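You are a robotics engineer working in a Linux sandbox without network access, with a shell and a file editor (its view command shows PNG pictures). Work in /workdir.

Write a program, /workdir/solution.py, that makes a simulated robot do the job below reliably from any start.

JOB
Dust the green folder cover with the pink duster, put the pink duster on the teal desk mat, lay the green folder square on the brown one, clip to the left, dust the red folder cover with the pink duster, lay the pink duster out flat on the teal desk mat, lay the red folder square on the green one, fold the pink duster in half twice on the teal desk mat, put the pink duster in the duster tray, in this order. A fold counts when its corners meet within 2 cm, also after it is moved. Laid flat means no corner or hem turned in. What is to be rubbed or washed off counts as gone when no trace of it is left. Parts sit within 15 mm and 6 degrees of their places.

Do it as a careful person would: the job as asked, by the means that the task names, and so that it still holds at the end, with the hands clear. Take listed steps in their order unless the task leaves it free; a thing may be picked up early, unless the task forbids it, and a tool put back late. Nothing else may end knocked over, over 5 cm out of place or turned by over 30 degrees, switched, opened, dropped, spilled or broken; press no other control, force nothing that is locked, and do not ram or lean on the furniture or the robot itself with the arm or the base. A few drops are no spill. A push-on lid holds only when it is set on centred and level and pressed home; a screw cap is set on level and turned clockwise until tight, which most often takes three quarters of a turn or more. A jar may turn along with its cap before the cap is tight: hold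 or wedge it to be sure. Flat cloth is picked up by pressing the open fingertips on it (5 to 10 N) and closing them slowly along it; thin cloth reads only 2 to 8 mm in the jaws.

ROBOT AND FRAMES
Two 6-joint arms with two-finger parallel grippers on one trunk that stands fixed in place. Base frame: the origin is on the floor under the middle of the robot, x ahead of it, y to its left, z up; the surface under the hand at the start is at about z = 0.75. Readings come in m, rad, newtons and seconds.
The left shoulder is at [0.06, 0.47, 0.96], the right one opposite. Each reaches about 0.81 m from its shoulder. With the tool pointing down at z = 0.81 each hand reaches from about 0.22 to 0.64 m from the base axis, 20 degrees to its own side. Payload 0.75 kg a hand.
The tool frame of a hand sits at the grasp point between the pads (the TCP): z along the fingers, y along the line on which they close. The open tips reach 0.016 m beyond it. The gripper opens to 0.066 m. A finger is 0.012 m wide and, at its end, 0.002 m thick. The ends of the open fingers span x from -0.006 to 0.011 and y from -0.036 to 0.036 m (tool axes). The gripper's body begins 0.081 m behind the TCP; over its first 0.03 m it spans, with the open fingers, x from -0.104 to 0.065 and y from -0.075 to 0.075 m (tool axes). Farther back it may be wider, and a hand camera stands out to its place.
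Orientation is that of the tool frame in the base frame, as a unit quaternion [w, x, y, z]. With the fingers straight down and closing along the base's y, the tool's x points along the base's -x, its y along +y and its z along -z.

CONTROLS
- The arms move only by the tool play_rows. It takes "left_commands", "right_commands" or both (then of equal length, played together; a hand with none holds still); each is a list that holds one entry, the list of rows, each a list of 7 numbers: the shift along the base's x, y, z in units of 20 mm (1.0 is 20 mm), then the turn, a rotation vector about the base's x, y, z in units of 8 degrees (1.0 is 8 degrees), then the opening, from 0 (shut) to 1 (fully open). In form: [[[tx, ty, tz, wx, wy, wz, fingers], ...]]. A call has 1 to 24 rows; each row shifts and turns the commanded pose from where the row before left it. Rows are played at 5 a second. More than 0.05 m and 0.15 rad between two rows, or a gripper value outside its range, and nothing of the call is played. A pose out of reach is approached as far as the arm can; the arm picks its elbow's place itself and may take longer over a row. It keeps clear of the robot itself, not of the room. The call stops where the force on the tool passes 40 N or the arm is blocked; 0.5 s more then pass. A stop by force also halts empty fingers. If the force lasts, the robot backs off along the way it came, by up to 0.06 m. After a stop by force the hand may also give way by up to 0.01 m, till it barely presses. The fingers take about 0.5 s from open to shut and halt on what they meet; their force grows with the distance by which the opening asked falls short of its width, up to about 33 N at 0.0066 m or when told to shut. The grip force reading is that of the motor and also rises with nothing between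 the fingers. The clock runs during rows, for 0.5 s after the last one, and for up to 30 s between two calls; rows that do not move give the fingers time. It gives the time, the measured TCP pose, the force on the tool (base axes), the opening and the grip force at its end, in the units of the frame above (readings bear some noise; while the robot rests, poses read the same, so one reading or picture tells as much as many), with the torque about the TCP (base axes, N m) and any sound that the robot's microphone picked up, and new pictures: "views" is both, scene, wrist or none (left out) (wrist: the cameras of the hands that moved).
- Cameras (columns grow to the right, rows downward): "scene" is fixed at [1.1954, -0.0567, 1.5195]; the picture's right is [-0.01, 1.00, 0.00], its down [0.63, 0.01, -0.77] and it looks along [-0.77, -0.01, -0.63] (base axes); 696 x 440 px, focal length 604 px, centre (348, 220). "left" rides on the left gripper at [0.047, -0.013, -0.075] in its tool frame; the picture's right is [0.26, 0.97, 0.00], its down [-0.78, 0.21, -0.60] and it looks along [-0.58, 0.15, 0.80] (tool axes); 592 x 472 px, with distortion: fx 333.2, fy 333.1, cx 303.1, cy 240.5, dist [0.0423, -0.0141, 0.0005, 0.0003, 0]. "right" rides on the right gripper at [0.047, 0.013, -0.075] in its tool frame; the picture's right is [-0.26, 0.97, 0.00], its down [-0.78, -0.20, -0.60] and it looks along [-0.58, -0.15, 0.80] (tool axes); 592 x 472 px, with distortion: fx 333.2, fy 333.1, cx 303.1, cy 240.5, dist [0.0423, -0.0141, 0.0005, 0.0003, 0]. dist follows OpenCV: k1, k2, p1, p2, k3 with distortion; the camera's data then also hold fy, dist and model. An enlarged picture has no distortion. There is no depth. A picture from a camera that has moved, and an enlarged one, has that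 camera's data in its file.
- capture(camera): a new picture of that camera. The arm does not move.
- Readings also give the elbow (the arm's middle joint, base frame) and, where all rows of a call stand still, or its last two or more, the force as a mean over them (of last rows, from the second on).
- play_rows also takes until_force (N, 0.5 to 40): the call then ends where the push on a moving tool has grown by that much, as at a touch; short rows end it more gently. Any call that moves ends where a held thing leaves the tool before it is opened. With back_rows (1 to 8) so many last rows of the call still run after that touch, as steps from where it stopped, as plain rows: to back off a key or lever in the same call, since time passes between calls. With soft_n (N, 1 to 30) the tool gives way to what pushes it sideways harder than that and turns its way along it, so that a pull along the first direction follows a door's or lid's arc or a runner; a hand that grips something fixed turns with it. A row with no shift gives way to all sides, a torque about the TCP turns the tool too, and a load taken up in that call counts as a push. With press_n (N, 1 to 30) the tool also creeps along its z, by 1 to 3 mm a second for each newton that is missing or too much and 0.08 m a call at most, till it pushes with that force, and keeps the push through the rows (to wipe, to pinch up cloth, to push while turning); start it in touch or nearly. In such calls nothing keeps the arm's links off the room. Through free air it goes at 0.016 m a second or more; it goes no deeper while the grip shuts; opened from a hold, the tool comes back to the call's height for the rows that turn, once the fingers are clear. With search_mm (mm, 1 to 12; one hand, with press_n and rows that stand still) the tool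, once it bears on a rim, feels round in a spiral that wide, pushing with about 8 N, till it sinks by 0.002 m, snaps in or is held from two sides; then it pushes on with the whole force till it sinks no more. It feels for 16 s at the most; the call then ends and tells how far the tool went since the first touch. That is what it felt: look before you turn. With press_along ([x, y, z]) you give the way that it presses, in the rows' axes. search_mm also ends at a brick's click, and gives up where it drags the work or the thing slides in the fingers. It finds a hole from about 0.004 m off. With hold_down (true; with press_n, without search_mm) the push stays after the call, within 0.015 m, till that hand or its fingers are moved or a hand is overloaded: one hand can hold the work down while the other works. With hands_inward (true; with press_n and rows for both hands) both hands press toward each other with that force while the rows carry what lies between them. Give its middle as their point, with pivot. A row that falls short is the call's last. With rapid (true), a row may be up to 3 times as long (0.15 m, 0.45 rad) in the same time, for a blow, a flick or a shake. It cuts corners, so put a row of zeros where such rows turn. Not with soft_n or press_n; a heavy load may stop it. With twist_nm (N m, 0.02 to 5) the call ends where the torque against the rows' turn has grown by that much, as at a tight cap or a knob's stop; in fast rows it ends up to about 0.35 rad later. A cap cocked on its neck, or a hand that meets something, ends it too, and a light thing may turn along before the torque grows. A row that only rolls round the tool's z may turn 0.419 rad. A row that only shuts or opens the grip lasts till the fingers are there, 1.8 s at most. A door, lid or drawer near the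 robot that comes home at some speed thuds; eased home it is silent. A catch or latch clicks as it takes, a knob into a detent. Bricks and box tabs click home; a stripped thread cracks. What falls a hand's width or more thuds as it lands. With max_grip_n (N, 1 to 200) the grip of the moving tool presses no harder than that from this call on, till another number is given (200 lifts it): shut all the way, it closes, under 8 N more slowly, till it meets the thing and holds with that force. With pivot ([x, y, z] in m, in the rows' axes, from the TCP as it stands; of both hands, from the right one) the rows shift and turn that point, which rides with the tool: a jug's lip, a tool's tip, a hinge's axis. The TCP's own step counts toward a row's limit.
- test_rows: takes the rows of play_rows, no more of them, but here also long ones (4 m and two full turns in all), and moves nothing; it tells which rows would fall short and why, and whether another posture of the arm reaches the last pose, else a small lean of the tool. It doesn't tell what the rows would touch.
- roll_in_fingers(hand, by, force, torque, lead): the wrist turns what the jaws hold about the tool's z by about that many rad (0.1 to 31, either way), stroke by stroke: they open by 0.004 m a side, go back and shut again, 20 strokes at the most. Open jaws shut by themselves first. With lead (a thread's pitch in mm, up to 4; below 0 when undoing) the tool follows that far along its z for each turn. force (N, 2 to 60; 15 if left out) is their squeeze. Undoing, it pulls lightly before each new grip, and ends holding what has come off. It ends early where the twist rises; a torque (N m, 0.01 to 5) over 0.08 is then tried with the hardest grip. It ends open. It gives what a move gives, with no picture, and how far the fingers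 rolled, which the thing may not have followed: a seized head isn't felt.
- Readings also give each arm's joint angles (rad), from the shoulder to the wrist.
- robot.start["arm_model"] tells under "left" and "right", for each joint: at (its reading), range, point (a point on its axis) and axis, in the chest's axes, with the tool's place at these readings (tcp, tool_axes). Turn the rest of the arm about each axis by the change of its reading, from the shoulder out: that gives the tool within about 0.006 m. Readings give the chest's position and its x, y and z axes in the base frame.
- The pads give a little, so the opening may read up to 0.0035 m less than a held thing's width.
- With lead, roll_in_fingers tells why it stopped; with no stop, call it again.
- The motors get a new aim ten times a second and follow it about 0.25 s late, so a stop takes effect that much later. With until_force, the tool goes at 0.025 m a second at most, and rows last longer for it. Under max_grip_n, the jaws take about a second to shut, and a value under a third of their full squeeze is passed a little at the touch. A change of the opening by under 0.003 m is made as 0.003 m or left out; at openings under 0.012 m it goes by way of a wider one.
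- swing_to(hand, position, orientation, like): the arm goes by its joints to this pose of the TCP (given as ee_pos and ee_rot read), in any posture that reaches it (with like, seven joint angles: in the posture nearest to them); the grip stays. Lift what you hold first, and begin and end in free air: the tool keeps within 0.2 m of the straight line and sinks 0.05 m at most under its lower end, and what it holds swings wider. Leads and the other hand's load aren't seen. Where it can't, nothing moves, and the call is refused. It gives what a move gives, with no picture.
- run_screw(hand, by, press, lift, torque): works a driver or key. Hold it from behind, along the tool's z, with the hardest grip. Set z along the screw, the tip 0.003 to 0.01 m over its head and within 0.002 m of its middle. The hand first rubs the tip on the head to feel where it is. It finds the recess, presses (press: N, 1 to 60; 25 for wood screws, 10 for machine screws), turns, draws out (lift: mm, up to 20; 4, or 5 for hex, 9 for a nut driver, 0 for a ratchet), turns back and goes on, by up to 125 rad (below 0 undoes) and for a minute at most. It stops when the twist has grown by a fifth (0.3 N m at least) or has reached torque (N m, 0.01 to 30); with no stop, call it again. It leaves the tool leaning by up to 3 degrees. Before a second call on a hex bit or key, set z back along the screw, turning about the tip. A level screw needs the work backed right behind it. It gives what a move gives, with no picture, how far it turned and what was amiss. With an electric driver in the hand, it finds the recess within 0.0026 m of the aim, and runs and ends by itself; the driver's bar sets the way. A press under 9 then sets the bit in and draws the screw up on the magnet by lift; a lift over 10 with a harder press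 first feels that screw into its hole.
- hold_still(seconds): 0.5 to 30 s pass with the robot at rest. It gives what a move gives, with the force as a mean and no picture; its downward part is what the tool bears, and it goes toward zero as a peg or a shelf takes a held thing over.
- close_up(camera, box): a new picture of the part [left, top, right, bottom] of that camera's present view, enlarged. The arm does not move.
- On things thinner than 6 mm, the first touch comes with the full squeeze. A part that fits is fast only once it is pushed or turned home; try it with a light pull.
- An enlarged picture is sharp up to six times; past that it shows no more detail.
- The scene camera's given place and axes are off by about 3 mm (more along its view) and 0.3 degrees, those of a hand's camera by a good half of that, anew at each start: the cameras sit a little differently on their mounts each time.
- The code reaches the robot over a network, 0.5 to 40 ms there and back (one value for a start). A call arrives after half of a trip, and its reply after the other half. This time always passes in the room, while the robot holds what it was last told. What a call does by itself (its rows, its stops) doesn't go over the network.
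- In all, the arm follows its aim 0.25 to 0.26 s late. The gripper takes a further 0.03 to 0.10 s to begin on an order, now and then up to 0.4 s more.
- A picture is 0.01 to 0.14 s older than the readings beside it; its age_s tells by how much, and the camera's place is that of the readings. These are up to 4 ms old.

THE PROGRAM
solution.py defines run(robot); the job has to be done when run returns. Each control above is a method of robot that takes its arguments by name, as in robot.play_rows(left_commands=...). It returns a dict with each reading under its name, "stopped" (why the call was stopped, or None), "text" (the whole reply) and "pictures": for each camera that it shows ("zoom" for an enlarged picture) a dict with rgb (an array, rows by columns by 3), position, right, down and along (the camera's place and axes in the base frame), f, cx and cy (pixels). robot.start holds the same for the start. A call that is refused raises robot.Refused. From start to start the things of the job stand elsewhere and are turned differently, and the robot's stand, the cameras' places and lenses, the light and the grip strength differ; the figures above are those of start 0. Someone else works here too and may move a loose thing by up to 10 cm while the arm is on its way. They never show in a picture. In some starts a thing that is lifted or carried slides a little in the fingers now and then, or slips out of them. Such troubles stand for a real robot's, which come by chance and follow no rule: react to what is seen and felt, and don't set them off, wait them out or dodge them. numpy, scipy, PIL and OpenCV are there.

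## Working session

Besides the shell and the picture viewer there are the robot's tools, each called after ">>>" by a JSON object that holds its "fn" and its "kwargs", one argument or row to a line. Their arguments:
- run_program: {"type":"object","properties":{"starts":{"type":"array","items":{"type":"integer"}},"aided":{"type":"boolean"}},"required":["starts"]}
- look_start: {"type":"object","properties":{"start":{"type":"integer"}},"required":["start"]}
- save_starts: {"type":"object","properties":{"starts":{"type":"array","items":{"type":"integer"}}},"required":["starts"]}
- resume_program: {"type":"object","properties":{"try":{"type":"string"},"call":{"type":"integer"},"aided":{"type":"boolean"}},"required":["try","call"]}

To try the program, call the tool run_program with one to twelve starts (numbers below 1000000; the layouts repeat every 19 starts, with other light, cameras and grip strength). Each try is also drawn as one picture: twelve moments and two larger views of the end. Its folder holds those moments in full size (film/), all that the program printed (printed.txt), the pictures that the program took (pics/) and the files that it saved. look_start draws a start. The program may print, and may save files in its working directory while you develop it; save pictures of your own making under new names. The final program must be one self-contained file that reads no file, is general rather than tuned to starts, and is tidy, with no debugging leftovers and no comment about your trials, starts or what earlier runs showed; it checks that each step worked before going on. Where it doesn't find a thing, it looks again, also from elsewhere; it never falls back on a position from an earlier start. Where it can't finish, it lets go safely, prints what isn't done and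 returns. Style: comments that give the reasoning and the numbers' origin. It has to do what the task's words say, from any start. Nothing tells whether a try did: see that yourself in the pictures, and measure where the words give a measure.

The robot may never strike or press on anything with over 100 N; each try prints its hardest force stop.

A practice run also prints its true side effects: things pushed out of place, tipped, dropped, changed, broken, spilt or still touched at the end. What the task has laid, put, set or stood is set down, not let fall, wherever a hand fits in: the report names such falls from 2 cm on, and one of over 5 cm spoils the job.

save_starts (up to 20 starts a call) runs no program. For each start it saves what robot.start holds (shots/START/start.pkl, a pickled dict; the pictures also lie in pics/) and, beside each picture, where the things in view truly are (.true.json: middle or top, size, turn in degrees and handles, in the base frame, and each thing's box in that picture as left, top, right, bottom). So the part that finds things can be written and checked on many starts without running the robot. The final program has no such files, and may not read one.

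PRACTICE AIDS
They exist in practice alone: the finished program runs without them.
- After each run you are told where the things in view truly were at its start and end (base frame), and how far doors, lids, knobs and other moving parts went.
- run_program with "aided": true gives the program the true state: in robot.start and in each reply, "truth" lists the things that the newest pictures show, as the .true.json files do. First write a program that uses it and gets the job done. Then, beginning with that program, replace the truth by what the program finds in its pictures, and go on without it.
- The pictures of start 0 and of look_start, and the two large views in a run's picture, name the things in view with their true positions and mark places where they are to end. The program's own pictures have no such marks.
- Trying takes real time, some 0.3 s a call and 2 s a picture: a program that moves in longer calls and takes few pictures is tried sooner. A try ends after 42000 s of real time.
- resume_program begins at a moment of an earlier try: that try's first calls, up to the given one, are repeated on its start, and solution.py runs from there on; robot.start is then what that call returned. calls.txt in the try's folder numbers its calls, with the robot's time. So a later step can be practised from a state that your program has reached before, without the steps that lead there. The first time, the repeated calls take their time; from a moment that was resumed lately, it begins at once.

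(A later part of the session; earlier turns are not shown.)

```bash
cd /workdir && sed -n 1,420p dev/m_job.py
```

```text
# ----------------------------------------------------------------------------- the desk

DUSTER_LENGTH, DUSTER_WIDTH = 0.270, 0.297      # along and across its stripes
SHAPES = {"teal": (MAT_SIZE, MAT_OUTLINE, 0.004), "pale": (TRAY_SIZE, TRAY_OUTLINE, 0.035)}
NAMES = {"teal": "desk mat", "pale": "tray"}
# The cover, which ends 22 mm short of the spine, as 10 by 6 patches of about 35 mm.
PATCHES = np.array([(u, v) for u in np.linspace(-0.164, 0.164, 10) for v in np.linspace(-0.093, 0.0775, 6)])


def level(v):
    return unit(v * vec(1, 1, 0))


def azimuth(v):
    return np.degrees(np.arctan2(v[1], v[0]))


def park(*hands):
    """Take empty hands up and back to their waiting places."""
    for hand in hands:
        hand.go_by(hand.upright)
    paths = [hand.path() for hand in hands]
    for path in paths:
        path.to(at_height(path.tip, max(path.tip[2], 0.90)))
        path.to(vec(np.clip(path.tip[0] - 0.08, 0.24, 0.40), (path.tip[1] + path.hand.park[1]) / 2, 1.0))
        path.to(path.hand.park, path.hand.park_rot, JAW)
    play(*paths)
    for hand in hands:
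        hand.settle()


def locate(view, colour, height, near=None, tilt_doubt=1e-4):
    """Pose of a rigid thing in one picture and the share of its outline that is seen.
    It is sought at the place given, or else all over the desk."""
    size, shape, thickness = SHAPES.get(colour, (FOLDER_SIZE, FOLDER_OUTLINE, FOLDER_THICKNESS))
    image = without_fingers(likeness(view, colour), view.hand)
    if near is None:
        pose, _ = search_pose(view, image, height, size, shape, thickness)
    else:
        pose, _ = fit_pose(view, image, Pose(*near.middle[:2], height, near.yaw), shape, thickness)
    if colour == "pale":
        image, thickness = lit_face(view, image, pose, size), 0.0
    elif colour != "teal":
        # A folder shows the edge of its top, except at the spine, which is coloured down to its foot.
        image, thickness = np.where(spine_zone(view, pose), image, lit_face(view, image, pose, size)), thickness * (shape[1][:, 1:2] > 0.9)
    pose, share = refine_pose(view, image, pose, shape, thickness, tilt_doubt)
    # Beyond the arms' reach there are other things of like colours.
    return pose, share * (pose.middle[0] < 0.70)


class Desk:
    """Finds the things of the job, with the scene camera and from the hands."""

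    def __init__(self, robot, left, right):
        self.robot, self.left, self.right = robot, left, right
        self.gain, self.whole, self.mat = 1.0, View(robot.start["pictures"]["scene"]), None
        self.seen_well = {}     # for each colour, whether the scene camera showed most of that thing

    def look(self):
        return View(self.robot.capture(camera="scene")["pictures"]["scene"], self.gain)

    def look_at(self, pose, half=0.22):
        box = self.whole.box([pose.at(u, v) for u in (-half, half) for v in (-half, half)])
        return View(self.robot.close_up(camera="scene", box=box)["pictures"]["zoom"], self.gain)

    def from_scene(self, colour, height, near):
        pose, share = (near, 0.0) if near is None else locate(self.look_at(near), colour, height, near)
        if share < 0.75:
            found, _ = locate(self.look(), colour, height)
            pose, share = max(locate(self.look_at(found), colour, height, found), (pose, share), key=lambda entry: entry[1])
        return pose, share

    def from_hand(self, colour, height, near):
        """From this far behind and above, a folder lies clear of the fingers in the hand's picture. The hand's
        turn is some degrees off there, which the mat's outline in the same picture puts right."""
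        hand, side = (self.left, 1) if near.middle[1] > 0.05 else (self.right, -1)
        play(hand.path().to(vec(max(near.middle[0] - 0.22, 0.16), near.middle[1] - side * 0.09, 1.13), pointing(0, 5), JAW), views="wrist")
        view, tcp = hand.view(), hand.tcp
        park(hand)
        if self.mat and colour != "teal":
            rotation, shift, support = fit_camera_to_mat(view, self.mat, tcp, (0.004, 0.06))
            view = view.corrected(rotation, tcp, shift) if support >= 20 else view
        return max((locate(view, colour, height, guess, 0.006) for guess in (near, None)), key=lambda entry: entry[1])

    def find(self, colour, height, near=None):
        """The pose of the thing of that colour whose top is at that height. Where the scene camera does not
        show it well, a free hand looks: first where the thing is expected, then all along the desk."""
        looks = [(self.from_scene, near, 0.6)]
        if not (self.left.holding or self.right.holding):
            places = [near] * (near is not None) + [Pose(0.47, y, height, 0) for y in (0.25, -0.12, -0.5)]
            looks += [(self.from_hand, place, 0.5) for place in places]
        for look, place, enough in looks + [(self.from_scene, near, 0.38)]:
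            pose, share = look(colour, height, place)
            note_find(self, look.__name__, colour, pose, share) #D
            if share > enough:
                self.seen_well[colour] = enough >= 0.6
                return pose
        raise Failed(f"the {NAMES.get(colour, colour + ' folder')} was not found")

    def find_mat(self):
        first = self.mat is None
        self.mat = self.find("teal", MAT_TOP, self.mat)
        if first:
            self.gain = colour_gain(self.look_at(self.mat), self.mat)

    def has_moved(self, colour, pose):
        """Whether a thing, which a hand may now partly hide, has left the pose."""
        now, share = locate(self.look_at(pose), colour, pose.middle[2], pose)
        note("# moved?", colour, mm(now.middle - pose.middle), round(share, 2)) #D
        return share < 0.2 or np.linalg.norm(now.middle - pose.middle) > 0.008

    def follow(self, colour, pose, least=0.012):
        """The pose of a thing that is now partly covered: the one given, unless it is clearly seen
        at least that far from it. Of a thing that the scene camera shows poorly, only a large move is believed."""
        least = least if self.seen_well[colour] else max(least, 0.025)
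        if self.has_moved(colour, pose):
            now, share = self.from_scene(colour, pose.middle[2], pose)
            note_find(self, "follow", colour, now, share) #D
            if share > 0.33 and least < np.linalg.norm(now.middle - pose.middle) < 0.13:
                return now
        return pose

    def protrusion(self, colour, pose):
        """Where a covered folder shows most beyond its outline at that pose: the point of its edge, the
        outward direction and how far. As wood is brown too, the brown one is judged by its spine alone,
        and half of that has to show."""
        view = self.look_at(pose)
        image, worst = likeness(view, colour), (pose.middle, pose.left, 0.0)
        stations, normals = silhouette(view, pose, outline(FOLDER_CORNERS, 0.04), 0.0)
        for outward in [pose.left] if colour == "brown" else [pose.left, -pose.left, pose.ahead, -pose.ahead]:
            points = stations[normals @ outward > 0.99]
            offsets, clarities = np.transpose([find_hem(view, image, point, outward, 0.06, FOLDER_THICKNESS) for point in points])
            offsets = offsets * (clarities > 0.35) * (offsets > 0)
            # Weighting by the offsets picks the middle of a shifted side, and the end of a turned one.
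            weights = offsets / (offsets.sum() + 1e-9)
            if np.count_nonzero(offsets) >= (len(points) / 2 if colour == "brown" else 2) and weights @ offsets > worst[2]:
                worst = weights @ (points + np.outer(offsets, outward)), outward, weights @ offsets
        return worst

    def greyness(self, colour, cover):
        """For each patch of a cover, its weakest colour channel over its strongest; NaN where it is hidden.
        Dust adds 0.1 to 0.2, and the camera's grain up to 0.01."""
        view = self.look_at(cover)
        keep("cover", view, dict(cover=cover.__dict__)) #D
        spots = Plan(Pose(0, 0, 0, 0), -0.010, 0.0101, -0.010, 0.0101, 0.002).points.reshape(-1, 3)
        points = cover.middle + (np.c_[PATCHES, np.zeros(len(PATCHES))][:, None] + spots) @ cover.axes.T
        colours = np.array([np.median(view.sample(view.rgb[..., channel], points), axis=1) for channel in range(3)])
        seen = np.median(view.sample(likeness(view, colour), points), axis=1) > 0.3
        return np.where(seen, colours.min(0) / (colours.max(0) + 1e-6), np.nan)

    def duster_outline(self):
        """Corners of the duster's silhouette: near left, near right, far right, far left.
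        Also the share of the area between them that the cloth fills."""
        mat = self.mat
        view = self.look_at(mat, 0.30)
        image, plan = likeness(view, "pale"), Plan(mat.moved(0, 0, z=CLOTH_TOP - MAT_TOP), -0.3, 0.3, -0.32, 0.32, 0.002)
        labels, count = ndimage.label(ndimage.binary_opening(view.sample(image, plan.points) > 0.5, iterations=2))
        on_mat = (np.abs(plan.local[..., :2]) < vec(*MAT_SIZE) / 2).all(-1)
        weight = np.bincount(labels.ravel(), (np.nan_to_num(view.sample(likeness(view, "pink"), plan.points)) + on_mat).ravel())
        if not count or weight[1:].max() < 800:
            raise Failed("the duster is not on the mat")
        points = plan.points[labels == 1 + weight[1:].argmax()]
        angle = np.radians((cv2.minAreaRect(np.float32(points[:, :2]))[2] + 45) % 90 - 45)
        ahead, left = turn(Z, angle).T[:2]
        corners = []
        for u, v in ((-1, 1), (-1, -1), (1, -1), (1, 1)):
            rough = points[(points @ (u * ahead + v * left)).argmax()]
            fine = find_corner(view, image, rough, u * ahead, v * left, reach=0.015)
            corners.append(rough if fine is None else fine)
        corners = np.array(corners)
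        return corners, len(points) * plan.cell**2 / (cv2.contourArea(np.float32(corners[:, :2])) + 1e-6)

    def strip_corner(self, guess, first, second):
        """A corner of the silhouette of the duster folded once, which is two layers high."""
        view = self.look_at(Pose(*guess, 0), 0.10)
        return find_corner(view, likeness(view, "pale"), at_height(guess, MAT_TOP + 0.012), first, second, 0.011)


def shortfall(corners):
    """By how much the shortest side or diagonal falls short of that of the duster lying flat."""
    diagonal = np.hypot(DUSTER_LENGTH, DUSTER_WIDTH)
    flat = {(0, 1): DUSTER_WIDTH, (2, 3): DUSTER_WIDTH, (1, 2): DUSTER_LENGTH, (0, 3): DUSTER_LENGTH, (0, 2): diagonal, (1, 3): diagonal}
    return max(length - np.linalg.norm(corners[a] - corners[b]) for (a, b), length in flat.items())


# ----------------------------------------------------------------------------- the duster

INSET = 0.020                   # the corners are held this far in from the side hems
SPAN = DUSTER_WIDTH - 2 * INSET
BITE = 0.023                    # how much of a single hem goes into the jaws
FIRM = 0.0021                   # a hem that is well in the jaws reads 2.2 mm or more, and less as it works its way out
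GRIP_FORCE = 28                 # N; with no force given, the jaws stall on cloth at 3 to 6 N
# The top layer of the first fold comes to lie inside the second one, which pushes its ends out by 19 mm in all
# (pi times the cloth's thickness). Laid this far to the right, it stands out as much at either end.
TOP_SHIFT = 0.012
MIDWAY = 0.065                  # from the hems of the duster folded once to its middle


class Bite:
    """A pinch at an edge of the duster: one finger stands on the mat outside the edge, the other on the
    cloth. Closing turns the edge up between the jaws, which then hold it by its faces."""

    def __init__(self, hand, edge, inward, yaw, depth, gap, lean, roll=0.0):
        self.hand, self.inward, self.opening, self.landed = hand, inward, depth + gap, None
        half_rise = self.opening / 2 * np.sin(np.radians(lean))
        self.tip = at_height(edge + inward * (depth - self.opening / 2), MAT_TOP + half_rise + 0.001)
        rot = turn(inward, np.radians(roll)) @ pointing(yaw, lean, azimuth(inward))
        # Any further lean that the reach needs is about the closing line, so that both tips stay down.
        self.rot = hand.within_reach(self.tip + 0.02 * Z, rot, rot[:, 1], 0.013)
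        if self.rot[2, 2] > -0.68:
            self.rot = hand.within_reach(self.tip, hand.within_reach(self.tip, rot, margin=-0.01), rot[:, 1], 0.01)


def hover(bites, back=0.0):
    paths = [b.hand.path().to(b.tip - back + vec(-0.02, 0, 0.19), b.rot, JAW).to(b.tip - back + 0.11 * Z, b.rot, step=0.025) for b in bites]
    play(*paths, views="wrist")


def pinch(bites, press, follow=0.0):
    """Carry out the bites and lift a little. follow is how far the hand is sent inward as it closes, in half
    openings: a little over 1, as the arm gives, keeps the inner finger still, so that it drags no layer along."""
    play(*[b.hand.path().to(b.tip + 0.05 * Z, b.rot, b.opening, step=0.025) for b in bites])
    log("low", bites, wrist=True) #D
    steer(*[(b.hand, b.tip + 0.022 * Z, b.rot) for b in bites])
    steer(*[(b.hand, b.tip + 0.003 * Z, b.rot) for b in bites], step=0.008)
    for bite in bites:
        bite.landed = bite.hand.tip
    log("down", bites) #D
    paths = [b.hand.path().to(rows=4).by(b.inward * follow * b.opening / 2, grip=0, rows=4).to(rows=3) for b in bites]
    play(*paths, press_n=press, press_along=[0, 0, -1], max_grip_n=GRIP_FORCE)
    log("shut", bites) #D
    for bite in bites:
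        # The push has left the aim about 8 mm under the tips, wherever it was before.
        bite.hand.aim = at_height(bite.hand.aim, bite.hand.tip[2] - 0.008)
    play(*[b.hand.path().to(b.hand.tip + 0.045 * Z + 0.012 * b.inward, step=0.015) for b in bites], views="wrist")
    log("lifted", bites) #D


def let_go(hands, outward, opening):
    """Open so that the inner finger stays put and the turned-up edge falls flat, then rise."""
    for hand in hands:
        hand.holding = False
    play(*[hand.path().by(outward * opening / 2, grip=opening, rows=4).by(0.09 * Z, step=0.025) for hand in hands])


def put_back(bites):
    steer(*[(b.hand, at_height(b.hand.tip - 0.012 * b.inward, b.tip[2] + 0.010), b.rot) for b in bites])
    let_go([b.hand for b in bites], -bites[0].inward, bites[0].opening)
    park(*[b.hand for b in bites])


class Duster:
    """Everything that is done with the duster."""

    def __init__(self, desk):
        self.desk = desk
        self.left, self.right = self.hands = desk.left, desk.right
        self.held = {}          # for each hand on the hem, its orientation with the hem along y
        self.dusty = {}         # for each cover, its greyness before it was wiped
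        self.regrips = 0        # how often the duster may still be taken anew while this cover is wiped
        self.eased = 0.0        # N, by how much less this cover is pressed since it went along with the duster
        self.packet = None      # the corner where the folded duster's hems meet, and the way from there to its fold
        self.reached_tray = False

    def calibrate(self, hand, new_posture=False):
        """Correct the hand's readings by where its camera sees the mat's outline."""
        doubt, most = ((0.004, 0.06), 0.022) if new_posture or not hand.calibrated else ((0.002, 0.015), 0.010)
        rotation, shift, support = fit_camera_to_mat(hand.view(), self.desk.mat, hand.tcp, doubt)
        note("# cal", hand.side, support, mm(shift), np.degrees(Rotation.from_matrix(rotation).as_rotvec()).round(1)) #D
        # A larger shift comes of something that lies over the mat's edge, unless it undoes an earlier one.
        if support >= 25 and (np.linalg.norm(shift) < most or np.linalg.norm(hand.shift + shift) < np.linalg.norm(hand.shift)):
            hand.correct(rotation, shift)
            hand.upright = hand.bearings
            if not hand.calibrated:
                hand.calibrated, hand.gain = True, colour_gain(hand.view(), self.desk.mat)

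    def corner_bites(self, corners, depth, lean):
        left = level(corners[0] - corners[1])
        ahead = np.cross(left, Z)
        # With the tips nearer than 0.245 m the hands' bodies would meet; leaning apart gains 3.8 mm a degree.
        roll = np.clip((0.245 + 2 * INSET - np.linalg.norm(corners[0] - corners[1])) / 0.0038, 0, 30)
        return [Bite(hand, corner - side * INSET * left, ahead, azimuth(ahead) - side * 90, depth, 0.009, lean, -side * roll)
                for hand, corner, side in zip(self.hands, corners, (1, -1))]

    def corners_from_hands(self, guesses, reach):
        """The left and right near corners of the cloth on the mat, each as the hand over it sees it."""
        left = level(guesses[0] - guesses[1])
        views = [hand.view() for hand in self.hands]
        return [find_corner(view, likeness(view, "pale"), guess, -np.cross(left, Z), side * left, reach=reach)
                for view, guess, side in zip(views, guesses, (1, -1))]

    def take_near_corners(self):
        """Take the duster by its two near corners, one in each hand. Where it lies folded once, the hands
        lean less, so that the outer fingers pass over the lower layer and take the top one alone."""
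        for attempt in range(6):
            self.desk.find_mat()
            corners, _ = self.desk.duster_outline()
            note_corners("scene", corners, range(4)) #D
            if np.linalg.norm(corners[0] - corners[1]) < 0.17:
                raise Failed("the duster lies too bunched for two hands")
            doubled = max(np.linalg.norm(corners[:2] - corners[:1:-1], axis=1)) < 0.7 * DUSTER_LENGTH
            lean = 5 - attempt % 3 * 2 if doubled else 9
            hover(self.corner_bites(corners, BITE, lean))
            if self.desk.has_moved("teal", self.desk.mat) and attempt < 2:
                park(*self.hands)
                continue
            for hand in self.hands:
                self.calibrate(hand)
            seen = self.corners_from_hands(corners, 0.02)
            note_corners("wrist", seen, (0, 1)) #D
            if attempt < 2 and all(corner is None for corner in seen):
                park(*self.hands)
                continue
            near_left, near_right = (old if new is None else new for old, new in zip(corners, seen))
            near_left = near_left - doubled * TOP_SHIFT * level(near_left - near_right)
            bites = self.corner_bites([near_left, near_right], BITE + 0.002 * (attempt % 3), lean)
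            pinch(bites, 6 + attempt / 2)
            least, most = (EMPTY, 0.0036) if doubled else (FIRM if attempt < 2 else EMPTY, JAW)
            if all(least < hand.width < most for hand in self.hands):
                for bite in bites:
                    bite.hand.holding = True
                    self.held[bite.hand] = turn(Z, -np.radians(azimuth(bite.inward))) @ bite.rot
                return
            put_back(bites)
        raise Failed("the duster's corners could not be picked up")

    def hem_ends(self, hem):
        """The hands' places for the held hem to lie taut across that pose."""
        return [(hand, hem.at(0, side * (SPAN / 2 + 0.002), 0.003), hem.axes @ self.held[hand])
                for hand, side in zip(self.hands, (1, -1))]

    def lay_down(self):
        """The free hem lands first; the hands come back and down on an arc that keeps the cloth taut and
        drags it by 2 cm, so that no hem stays turned under."""
        mat = self.desk.mat
        ends, ahead, length = self.hem_ends(Pose(*mat.at(-0.145 + BITE, 0), mat.yaw)), mat.ahead, DUSTER_LENGTH - BITE
        travel(ends, [ahead * (length + 0.032) + Z * (length + 0.05)], 0.04)
        arc = [(1.0, 1.0), (0.46, 0.69), (0.18, 0.37), (0.04, 0.145)]
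        travel(ends, [ahead * (length + 0.032) + Z * (length + 0.025)] + [ahead * (out * length + 0.012) + Z * up * length for out, up in arc])
        steer(*[(hand, tip + 0.008 * Z, rot) for hand, tip, rot in ends])
        let_go(self.hands, -ahead, BITE + 0.009)
        park(*self.hands)

    def lay_by_corner(self, hand):
        """Lay down the duster that hangs from one hand only: drawn along the mat's diagonal, it opens out."""
        mat, side = self.desk.mat, 1 if hand is self.left else -1
        end, rot = mat.at(-0.145 + BITE, side * SPAN / 2), mat.axes @ self.held[hand]
        inward = level(mat.at(DUSTER_LENGTH, -side * DUSTER_WIDTH) - mat.middle)
        travel([(hand, end, rot)], [inward * out + Z * up for out, up in ((0.22, 0.38), (0.22, 0.32), (0.08, 0.20), (0.01, 0.08), (0.0, 0.03))], 0.03)
        steer((hand, end + 0.011 * Z, rot))
        let_go([hand], -mat.ahead, BITE + 0.009)
        park(hand)

    def set_down(self):
        """Lay the duster on the mat, by as many corners as are still in the fingers."""
        for hand in self.hands:
            hand.holding &= hand.width > EMPTY
        holders = [hand for hand in self.hands if hand.holding]
        if holders:
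            play(*[hand.path().to(at_height(hand.aim, max(hand.aim[2], 0.95)), step=0.03) for hand in self.hands])
        if len(holders) == 2:
            self.lay_down()
        elif holders:
            park(*[hand for hand in self.hands if not hand.holding])
            self.lay_by_corner(*holders)

    def lies_flat(self):
        corners, filled = self.desk.duster_outline()
        note_corners(f"laid short={shortfall(corners) * 1000:.0f} filled={filled:.2f}", corners, range(4)) #D
        # The least that can turn in, a corner's tip, shortens a diagonal by 19 mm.
        return shortfall(corners) < 0.014 and filled > 0.95

    def lay_flat(self):
        for _ in range(4):
            if not self.left.holding:
                self.take_near_corners()
            self.lay_down()
            if self.lies_flat():
                return
        raise Failed("the duster does not lie flat")

    # -- dusting

    # The fingertip keeps to this part of a cover, where the folder is supported and cannot tip.
    # The cloth under it cleans about 4 cm to each side, given some 7 cm of rubbing.
    WIPE_LOW, WIPE_HIGH = vec(-0.154, -0.081), vec(0.154, 0.077)

    def whole_cover(self):
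        """Strokes over all of a cover: lanes, then round the rim, with a scrub at each corner."""
        (near, right), (far, left) = self.WIPE_LOW, self.WIPE_HIGH
        lanes = [[(near, v), (far, v)][::(-1) ** (i + 1)] for i, v in enumerate(np.linspace(left, right, 7))]
        rim = [vec(near, right), vec(far, right), vec(far, left), vec(near, left), vec(near, right)]
        return lanes + [self.scrub(corner) for corner in rim]

    def scrub(self, spot):
        """Twice round a small square that holds the spot."""
        middle = np.clip(spot, self.WIPE_LOW + 0.02, self.WIPE_HIGH - 0.02)
        out = 0.02 * np.sign(middle)
        return [middle + out * signs for signs in [(1, 1), (-1, 1), (1, -1)] * 2 + [(1, 1)]]

    def hold_aside(self):
        """Hang the duster over the robot's stand, where it hides nothing from the scene camera."""
        travel([(hand, hand.aim, hand.aim_rot) for hand in self.hands], [0.10 * Z], 0.03)
        travel(self.hem_ends(Pose(0.38, 0, 1.12, 0)), [0 * Z, vec(-0.20, 0, 0.04)], 0.04)

    def rub_along(self, tips, step=MAX_SHIFT):
        """The left hand goes through these places. The right one keeps its corner, so that the duster can be
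        spread again, and trails behind it, leaning away, with the hem as slack as its reach allows."""
        paths = [hand.path() for hand in self.hands]
        for tip in tips:
            home = at_height(SHOULDER[RIGHT] - tip, 0)
            trailing = tip + np.clip(np.linalg.norm(home) - 0.785, 0.212, 0.245) * unit(home) + 0.07 * Z
            trailing[0] = max(trailing[0], 0.24)
            in_step((paths[0], tip, pointing(-90)), (paths[1], trailing, pointing(90, 35, 60)), step=step)
        play(*paths)

    def working_loose(self):
        return self.regrips > 0 and min(hand.width for hand in self.hands) < FIRM
```

```bash
cd /workdir && sed -n 420,800p dev/m_job.py
```

```text
        return self.regrips > 0 and min(hand.width for hand in self.hands) < FIRM

    def rub(self, cover, strokes, force, has_moved):
        """Carry out the strokes while the cover stays put and the hold is firm; returns those that remain.
        The arm gives 1 mm for each newton, and its true height is some millimetres off, differently from
        place to place. So the push that is read after each stroke corrects the heights around its end.
        The joints' friction holds the hand up while it goes down or outward, and down while it comes back;
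        it reads as 3, 1.5 and -4 N."""
        self.rub_along([cover.at(-0.10, 0.03, 0.26), cover.at(-0.10, 0.03, 0.20), cover.at(0, 0.03, 0.06), cover.at(0.03, 0.03, 0.025)], 0.04)
        if has_moved():
            return strokes
        here, corrections = vec(0.05, 0.03), []
        self.rub_along([cover.at(*here, -0.002)], 0.012)
        touch = np.clip(0.0009 * (self.left.force[2] - 3 - force), -0.006, 0.012)

        def height(spot):
            return touch + np.clip(sum(change * np.exp(-((spot - at)**2).sum() / 0.2**2) for at, change in corrections), -0.009, 0.006)

        for index, stroke in enumerate(strokes):
            if self.working_loose():
                return strokes[index:]
            for _ in range(3):
                tips = []
                for there in np.array(stroke):
                    way = cover.at(*there) - cover.at(*here)
                    outward = level(cover.at(*here) - SHOULDER[LEFT]) @ way / (np.linalg.norm(way) + 1e-9)
                    tips += [cover.at(*spot, height(spot) - 0.002 * outward) for spot in (here, there)]
                    here = there
                self.rub_along(tips)
                push = self.left.force[2] + 1.25 - 2.75 * outward
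                note("# push", index, round(push, 1), round(height(here) * 1000, 1)) #D
                corrections.append((here, np.clip(0.0005 * (push - force), -0.003, 0.003)))
                if push > 1.5:
                    break
            if has_moved():
                return strokes[index:]
        return []

    def wipe(self, colour, cover, strokes, force):
        """Carry out the strokes, wherever the cover is moved to meanwhile; returns where it then lies."""
        watchful = True
        for _ in range(7):
            strokes = self.rub(cover, strokes, force - self.eased, lambda: watchful and self.desk.has_moved(colour, cover))
            loose = bool(strokes) and self.working_loose()
            self.hold_aside()
            if loose:
                print("The duster is working loose, and is taken anew.")
                self.regrips -= 1
                self.lay_down()
                self.take_near_corners()
                self.hold_aside()
            was, cover = cover, self.desk.find(colour, cover.middle[2], cover)
            log("wiped", at=cover) #D
            moved = np.linalg.norm(cover.middle - was.middle)
            # The duster drags a folder by about a centimetre a stroke; a longer move is someone else's doing.
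            if 0.005 < moved < 0.030:
                self.eased = min(self.eased + 1.5, 2.5)
            if not strokes:
                return cover
            # A false alarm comes of the arms hiding the cover from the camera, and would come again.
            watchful = watchful if loose else moved > 0.005
        raise Failed(f"the {colour} folder does not stay put")

    def dust(self, colour, height):
        """Wipe all of the cover twice with 5 N, a third of what would drag the folder along. A patch is clean
        when it has lost its dust and another wipe takes nothing more off; the others are scrubbed, harder."""
        cover, self.regrips, self.eased = self.desk.find(colour, height), 2, 0.0
        if not self.left.holding:
            self.take_near_corners()
        self.hold_aside()
        cover = self.desk.find(colour, height, cover)
        dusty = self.dusty.setdefault(colour, self.desk.greyness(colour, cover))
        cover = self.wipe(colour, cover, self.whole_cover(), 5)
        grey, strokes = self.desk.greyness(colour, cover), self.whole_cover()
        for again in range(5):
            cover = self.wipe(colour, cover, strokes, 5 + 0.7 * again)
            before, grey = grey, self.desk.greyness(colour, cover)
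            note_dust(dusty, before, grey) #D
            # Under a glint the dust hardly shows; two scrubs that change nothing settle that.
            left_over = (before - grey > 0.015) | (dusty - grey < 0.05) & (again < 2)
            if not left_over.any():
                break
            strokes = [self.scrub(spot) for spot in PATCHES[left_over]]
        if np.mean(dusty - grey < 0.05) > 0.25:
            raise Failed(f"dust is left on the {colour} cover")

    # -- folding

    def first_fold(self, stack):
        """Hang the duster from its near hem, lay its free half down going outward, and come back over it.
        Returns the near corners of the strip."""
        self.take_near_corners()
        # The right hand takes the strip's left end next. The farther left the mat lies, the more that end
        # is shifted and turned toward it, as long as the right hand keeps 3 cm clear of the stack of folders.
        mat, length = self.desk.mat, DUSTER_LENGTH - BITE
        far = ramp(mat.middle[1], -0.19, -0.11)
        left = max(np.clip(-0.16 - mat.middle[1], -0.03, 0.03) - 0.012 * far, min(stack.middle[1] + 0.298 - mat.middle[1], 0.03))
        hem = Pose(*mat.at(-0.118 + 0.022 * far, left), mat.yaw + np.radians(18) * far)
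        ends = self.hem_ends(hem)

        def go(way, step=0.025, **options):
            travel(ends, [hem.ahead * out + Z * up for out, up in way], step, **options)

        travel([(hand, hand.aim, hand.aim_rot) for hand in self.hands], [0.10 * Z], 0.035)
        go([(0.02, length + 0.07), (-0.04, length + 0.06)], 0.035)
        go([(-0.04, length + 0.025), (0, length), (0.54 * length, 0.72 * length), (0.78 * length, 0.44 * length), (0.82 * length, 0.32 * length)])
        go([(0.55 * length, 0.4 * length), (BITE + 0.04, 0.075), (BITE + 0.008, 0.045)], views="wrist")
        guesses = [hem.at(-0.023, side * DUSTER_WIDTH / 2, CLOTH_TOP - MAT_TOP) for side in (1, -1)]
        corners = self.corners_from_hands(guesses, 0.035)
        note_corners("bottom", corners, (3, 2)) #D
        for k, (hand, side) in enumerate(zip(self.hands, (1, -1))):
            if corners[k] is None and corners[1 - k] is not None:
                # A hand that leans for reach may have its corner out of view, but sees the hem farther in.
                view, corner = hand.view(), corners[1 - k] + side * DUSTER_WIDTH * hem.left
                offset, clarity = find_hem(view, likeness(view, "pale"), corner - side * 0.05 * hem.left, -hem.ahead, 0.025, 0.006)
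                corners[k] = corner - hem.ahead * offset * (clarity > 0.35)
                note_corners("derived", corners, (3, 2), False) #D
        if any(corner is None for corner in corners) or abs(np.linalg.norm(corners[0] - corners[1]) - DUSTER_WIDTH) > 0.02:
            raise Failed("the duster's lower half does not lie flat")
        # Let go, the hem that is turned up in the jaws falls outward, to 10 mm less than the bite's depth.
        across = level(corners[0] - corners[1])
        middle = (corners[0] + corners[1]) / 2 + np.cross(across, Z) * (BITE - 0.010) - across * TOP_SHIFT
        goals = [(hand, at_height(middle + side * across * SPAN / 2, MAT_TOP + 0.013), rot) for (hand, _, rot), side in zip(ends, (1, -1))]
        steer(*[(hand, tip + 0.012 * Z, rot) for hand, tip, rot in goals])
        steer(*goals, step=0.008)
        log("placed", [Goal(*g[:2]) for g in goals]) #D
        let_go(self.hands, -hem.ahead, BITE + 0.009)
        log("fold1", wrist=self.hands) #D
        park(*self.hands)
        return corners

    def take_end(self, end, across, depth, lean):
        """Take both layers of the strip's left end in the right hand; returns the bite."""
        hand, yaw = self.right, azimuth(np.cross(across, Z))
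        for attempt in range(3):
            hover([Bite(hand, end, -across, yaw, depth, 0.006, lean)], 0.04 * X)
            self.calibrate(hand, True)
            view = hand.view()
            offset, clarity = find_hem(view, likeness(view, "pale"), end, across, 0.030 if attempt else 0.020, 0.006)
            note("# hem", round(offset * 1000, 1), round(clarity, 2)) #D
            log("look2", wrist=[hand]) #D
            bite = Bite(hand, end + across * offset * (clarity > 0.35), -across, yaw, depth, 0.006, lean)
            pinch([bite], 7, 1.8)
            # Two layers read 3.8 to 6.5 mm in the jaws, and the top one alone 3.4 mm at most. With the hems
            # curled under they read 9 mm, which will do at the last, as the corners are checked afterwards.
            if 0.0035 < hand.width < (0.0075 if attempt < 2 else JAW):
                hand.holding = True
                return bite
            put_back([bite])
        raise Failed("the folded duster's end did not come up whole")

    def second_fold(self, corners):
        """Take the strip's left end, both layers, and lay it on the right end; corners are those of the lower layer.
        Returns the place of the four corners and the direction from them to the new fold."""
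        hand, across = self.right, level(corners[0] - corners[1])
        ahead = np.cross(across, Z)
        # The scene camera sees the right end some millimetres off, but tells well how far it moves from here on.
        before = self.desk.strip_corner(corners[1] - across * TOP_SHIFT / 2, -ahead, -across)
        note_corners("strip", [before, before], (1, 2)) #D
        if before is None:
            raise Failed("the folded duster is not where it was laid")
        # With this depth and lean, the outer fingertip is 10 mm below the inner one and gets under both layers.
        depth, lean, end = 0.036, 16, corners[0] + ahead * MIDWAY
        bite = Bite(hand, end, -across, azimuth(ahead), depth, 0.006, lean)
        # The strip is dragged left, which straightens it and brings the fold within easy reach of the left hand.
        drag = max(min(-0.175, self.desk.mat.middle[1] + 0.022) - corners[1][1], 0.03)
        # The hand swings over with the cloth, until it leans 22 degrees the other way.
        halfway, rot = (turn(ahead, np.radians(lean + beyond)) @ bite.rot for beyond in (10, 22))
        # The hand's readings are off by up to 6 degrees more or less in the two postures. With cloth in the jaws
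        # its camera sees too little, so it takes its bearings for laying down beforehand.
        over = at_height(corners[1] + across * (drag + 0.027), 0.895)
        play(hand.path().to(over + 0.08 * across + 0.05 * Z, halfway, JAW).to(over, rot, step=0.025), views="wrist")
        self.calibrate(hand, True)
        log("rehearse", wrist=[hand]) #D
        laying = hand.bearings
        bite = self.take_end(end, across, depth, lean)
        play(hand.path().to(bite.tip + across * (drag - 0.043) + 0.13 * Z, halfway, step=0.025))
        hand.go_by(laying)
        moved = across * (drag - 0.006)
        after = self.desk.strip_corner(before + moved, -ahead, -across)
        if after is not None:
            # Dragged lengthwise the strip keeps near its line; an edge far off that is the hand's, in front of it.
            off = at_height(after - before - moved, 0)
            moved = moved + off - ahead * (off @ ahead) * (abs(off @ ahead) > 0.018)
        corner = at_height(corners[1] + moved, MAT_TOP + 0.012)
        note_corners("dragged", [corner, corners[1] + across * drag], (2, 2)) #D
        # Let go, the hems fall outward, to 10 mm less than the depth that the bite has truly had.
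        off = bite.landed - bite.tip
        to_tip = ahead * (MIDWAY + off @ ahead + 0.002) + across * (depth - off @ across - 0.010) + 0.012 * Z
        return self.lay_over(corner, across, to_tip, rot), across

    def lay_over(self, corner, across, to_tip, rot):
        """Lay the end in the right hand on the strip's other end, with the fingertips that far from its near corner.
        Returns where that corner was seen to be."""
        hand, ahead = self.right, np.cross(across, Z)
        # From a little nearer to the robot, the hand's camera sees the corner beside the cloth that hangs from it.
        back, upright = ahead * min(0.02 + 0.06 * rot[:, 2] @ ahead, 0.035), across * 0.11 + 0.11 * Z
        travel([(hand, corner + to_tip, rot)], [upright, across * 0.02 + 0.07 * Z - back], views="wrist")
        view = hand.view()
        image = likeness(view, "pale")
        for outward, inset, reach in ((-across, ahead * 0.035, 0.034), (-ahead, across * 0.014, 0.025), (-across, ahead * 0.025, 0.010)):
            offset, clarity = find_hem(view, image, corner + inset, outward, reach, 0.011)
            corner = corner + outward * offset * (clarity > 0.6)
            note("# hem2", round(offset * 1000, 1), round(clarity, 2)) #D
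        log("over2", wrist=[hand]) #D
        note_corners("target", [corner, corner], (2, 1), False) #D
        # That look has skewed the fold, which would later pull the top askew; so the fold is rolled anew.
        end = corner + to_tip
        travel([(hand, end, rot)], [upright, across * 0.04 + 0.075 * Z, across * 0.022 + 0.036 * Z])
        steer((hand, end + 0.012 * Z, rot))
        steer((hand, end, rot), step=0.008)
        log("placed", [Goal(hand, end)]) #D
        let_go([hand], -across + 0.4 * Z, 0.048)
        return corner

    def top_corner(self, corner, across):
        """The outermost corner of the packet's upper two layers. They end in a white stripe, and the lower two in a pink one."""
        hand, ahead = self.right, np.cross(across, Z)
        for back in (0.02, 0.05):
            play(hand.path().to(at_height(corner - back * ahead + 0.02 * across, 0.85 + back), pointing(azimuth(ahead)), JAW), views="wrist")
            self.calibrate(hand, True)
            view = hand.view()
            pale = likeness(view, "pale")
            # A hem that hangs over is tinged by the layers under it, but then it is also the packet's outline.
            for image in (pale - likeness(view, "pink"), pale):
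                seen = find_corner(view, image, at_height(corner, MAT_TOP + 0.018), -ahead, -across, 0.0)
                if seen is not None:
                    inspect(self, hand, corner, across, seen) #D
                    return seen
        raise Failed("the duster's corners do not meet")

    def nudge(self, corner, across, shift):
        """Draw the packet's top along by that much, with both open fingertips resting on it."""
        hand, ahead = self.right, np.cross(across, Z)
        rot = pointing(azimuth(ahead) + 90)
        start = at_height(corner + ahead * 0.07 + across * 0.035 - shift / 2, MAT_TOP + 0.024)
        play(hand.path().to(start + 0.05 * Z, rot, JAW, step=0.035))
        steer((hand, start + 0.012 * Z, rot))
        steer((hand, start - 0.010 * Z, rot), step=0.008)
        end = hand.tip + shift
        for _ in range(2):
            steer((hand, at_height(end, hand.tip[2]), rot), step=0.004)
        log("nudging", [Goal(hand, end)]) #D
        # Rising, the hand lags toward the robot and would take the top along.
        play(hand.path().by(0.04 * Z + 0.008 * ahead, step=0.01).by(0.05 * Z))

    def even_up(self, corner, across):
        """Check that the corners meet, and draw the top over if they do not. As that is less exact than
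        laying it, and the check is good to 4 mm, a packet that may be within the 20 mm is left alone."""
        ahead = np.cross(across, Z)
        for attempt in range(3):
            off = at_height(self.top_corner(corner, across) - corner + 0.0015 * ahead, 0)
            # Lying true, the corners span 3 by 8 mm, as the inner layers stand out.
            gap = np.hypot(abs(off @ ahead) + 0.003, abs(off @ across) + 0.008)
            note("# gap seen", round(gap * 1000)) #D
            if gap < (0.022, 0.022, 0.028)[attempt]:
                return
            if attempt < 2:
                self.nudge(corner, across, -off)
        raise Failed("the duster's corners do not meet")

    def fold_twice(self, stack):
        if not self.lies_flat():
            self.lay_flat()
        self.packet = self.second_fold(self.first_fold(stack))
        self.even_up(*self.packet)
        park(self.right)
        log("fold2") #D

    # -- putting it away

    def bite_at_fold(self, fold, across):
        """The left hand's bite on the packet's fold, and its lean. Where it has to reach far, it leans along the
        packet rather than forward, which over the tray would straighten its wrist so that it cannot be steered."""
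        ahead = np.cross(across, Z)
        for lean in range(16, 27, 2):
            bite = Bite(self.left, fold, -across, azimuth(ahead), 0.042, 0.008, lean)
            if bite.rot[:, 2] @ ahead < 0.2:
                break
        return bite, lean

    def take_packet(self):
        """Take the packet by its fold; returns the bite and its lean."""
        corner, across = self.packet
        hand, ahead = self.left, np.cross(across, Z)
        fold = at_height(corner + ahead * MIDWAY + across * DUSTER_WIDTH / 2, MAT_TOP + 0.014)
        for _ in range(4):
            bite, _ = self.bite_at_fold(fold, across)
            # A hand that leans forward for reach keeps the fold in view by staying back as much.
            hover([bite], ahead * (0.015 + 0.10 * bite.rot[:, 2] @ ahead))
            self.calibrate(hand, True)
            view = hand.view()
            offset, clarity = find_hem(view, likeness(view, "pale"), fold, across, 0.03, 0.0)
            note("# spine", round(offset * 1000), round(clarity, 2)) #D
            log("spine", wrist=[hand]) #D
            if clarity < 0.35:
                raise Failed("the folded duster is not where it was laid")
            fold = fold + offset * across
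            bite, lean = self.bite_at_fold(fold, across)
            pinch([bite], 6, 1.4)
            # All four layers read 8.5 mm or more.
            if hand.width > 0.006:
                hand.holding = True
                return bite, lean
            put_back([bite])
        raise Failed("the folded duster could not be picked up")

    def is_in(self, tray, views):
        """Whether the tray's middle shows the duster, of which two thirds are pink, in any of the views."""
        middle = Plan(tray.moved(0, 0, z=-0.009), -0.07, 0.07, -0.05, 0.05, 0.004).points
        pink = [np.nan_to_num(view.sample(likeness(view, "pink"), middle)).mean() for view in views]
        note("# pink", np.round(pink, 2)) #D
        return max(pink) > 0.15

    def into_tray(self, near):
        """Draw the packet over the tray's wall. It stays nearly flat all the way; hung up, its layers would fan out."""
        hand, (_, across) = self.left, self.packet
        tray = self.desk.find("pale", TRAY_TOP, near)
        if self.reached_tray and self.is_in(tray, [self.desk.look_at(tray)]):
            return
        bite, lean = self.take_packet()
        thick = hand.width > 0.010
        tray = self.desk.follow("pale", tray)
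        # The packet goes as straight as the tray's length allows, with its fold 45 mm above the wall.
        station = np.clip(tray.local(bite.tip)[0], -0.04, 0.04)
        rot = turn(Z, tray.yaw - np.radians(azimuth(across) - 90)) @ bite.rot
        path = hand.path().to(at_height(hand.tip + 0.02 * across, TRAY_TOP + 0.055), step=0.02)
        play(path.to(tray.at(station, -0.12, 0.045), rot, step=0.025))
        log("wall", at=tray, cloth=True) #D
        # Drawn along the tray's floor with the hand low and leaning by 32 degrees, the layers pull straight again.
        # That shifts the top layer by 0.3 mm a degree; a bite that reads over 10 mm has already shifted it that way.
        rot = turn(tray.ahead, np.radians(lean - (max(lean, 20) if thick else 32))) @ rot
        play(hand.path().to(tray.at(station, -0.05, 0.035), step=0.015).to(tray.at(station, -0.008, 0.010), rot, step=0.012))
        log("in1", at=tray, cloth=True) #D
        for left in (0.010, 0.046):
            steer((hand, tray.at(station, left, -0.008), rot), step=0.010)
        self.reached_tray = True
        log("in", at=tray, cloth=True) #D
        let_go([hand], tray.left + 0.6 * Z, 0.030)
        log("let", at=tray, cloth=True, wrist=[hand]) #D
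        from_above = hand.view()
        park(hand)
        log("end", at=tray, cloth=True) #D
        if not self.is_in(tray, [from_above, self.desk.look_at(tray)]):
            raise Failed("the duster is not in the tray")


# ----------------------------------------------------------------------------- the folders

SLOPE, CARRY_SLOPE, SKEW = np.radians(35), np.radians(20), np.radians(8)
FOLDER_BITE = 0.045     # a folder's weight prises a weak grip open unless it is some 35 mm deep in the jaws
OVERHANG = 0.062        # a folder is set down this far to the right, which leaves the lower finger 2 cm of room


def tab_grip(folder, share, station=-0.015):
    """Tip, orientation and snug opening of the right hand on a folder's tab. At share 0 the folder lies flat
    and the hand slopes, so that its body clears the desk. Toward share 1 the folder is raised about its
    spine and the hand flattens until the jaws lie along it. The hand is skewed a little for reach."""
    raised, slope = share * CARRY_SLOPE, SLOPE + share * (CARRY_SLOPE - SLOPE)
    spine = folder.at(station, FOLDER_SIZE[1] / 2, -FOLDER_THICKNESS)
    edge = spine + turn(folder.ahead, -raised) @ (Z * FOLDER_THICKNESS / 2 - folder.left * (FOLDER_SIZE[1] + TAB))
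    wedge, sloped = FOLDER_BITE * np.tan(slope - raised), turn(folder.ahead, -slope)
    tip = edge + sloped @ (FOLDER_BITE * (folder.left + np.tan(SKEW) * folder.ahead) + Z * wedge / 2)
    return tip, sloped @ folder.axes @ turn(Z, -SKEW) @ pointing(0, 90, 90), FOLDER_THICKNESS + wedge


def upper_side(rot):
    """The direction from the lower finger to the upper one."""
    return rot[:, 1] * np.sign(rot[2, 1])


def to_right(folder, distance):
    return Pose(*folder.at(0, -distance), folder.yaw)


def push(hand, point, direction, distance, rot, opening, covered=0.0, feel=0.07):
    """Push a folder by that point of its top edge with the fingertips. They first feel, that far in, how high its top
    is, or that of what covers it, so that they keep to the upper half of its edge and off what lies beneath."""
    top = point + direction * feel + covered * Z
    # With its wrist within 0.2 m of its shoulder the hand would meet its own arm, so there it leans away.
    outward = at_height(point - direction * 0.030 - SHOULDER[hand.side], 0)
```

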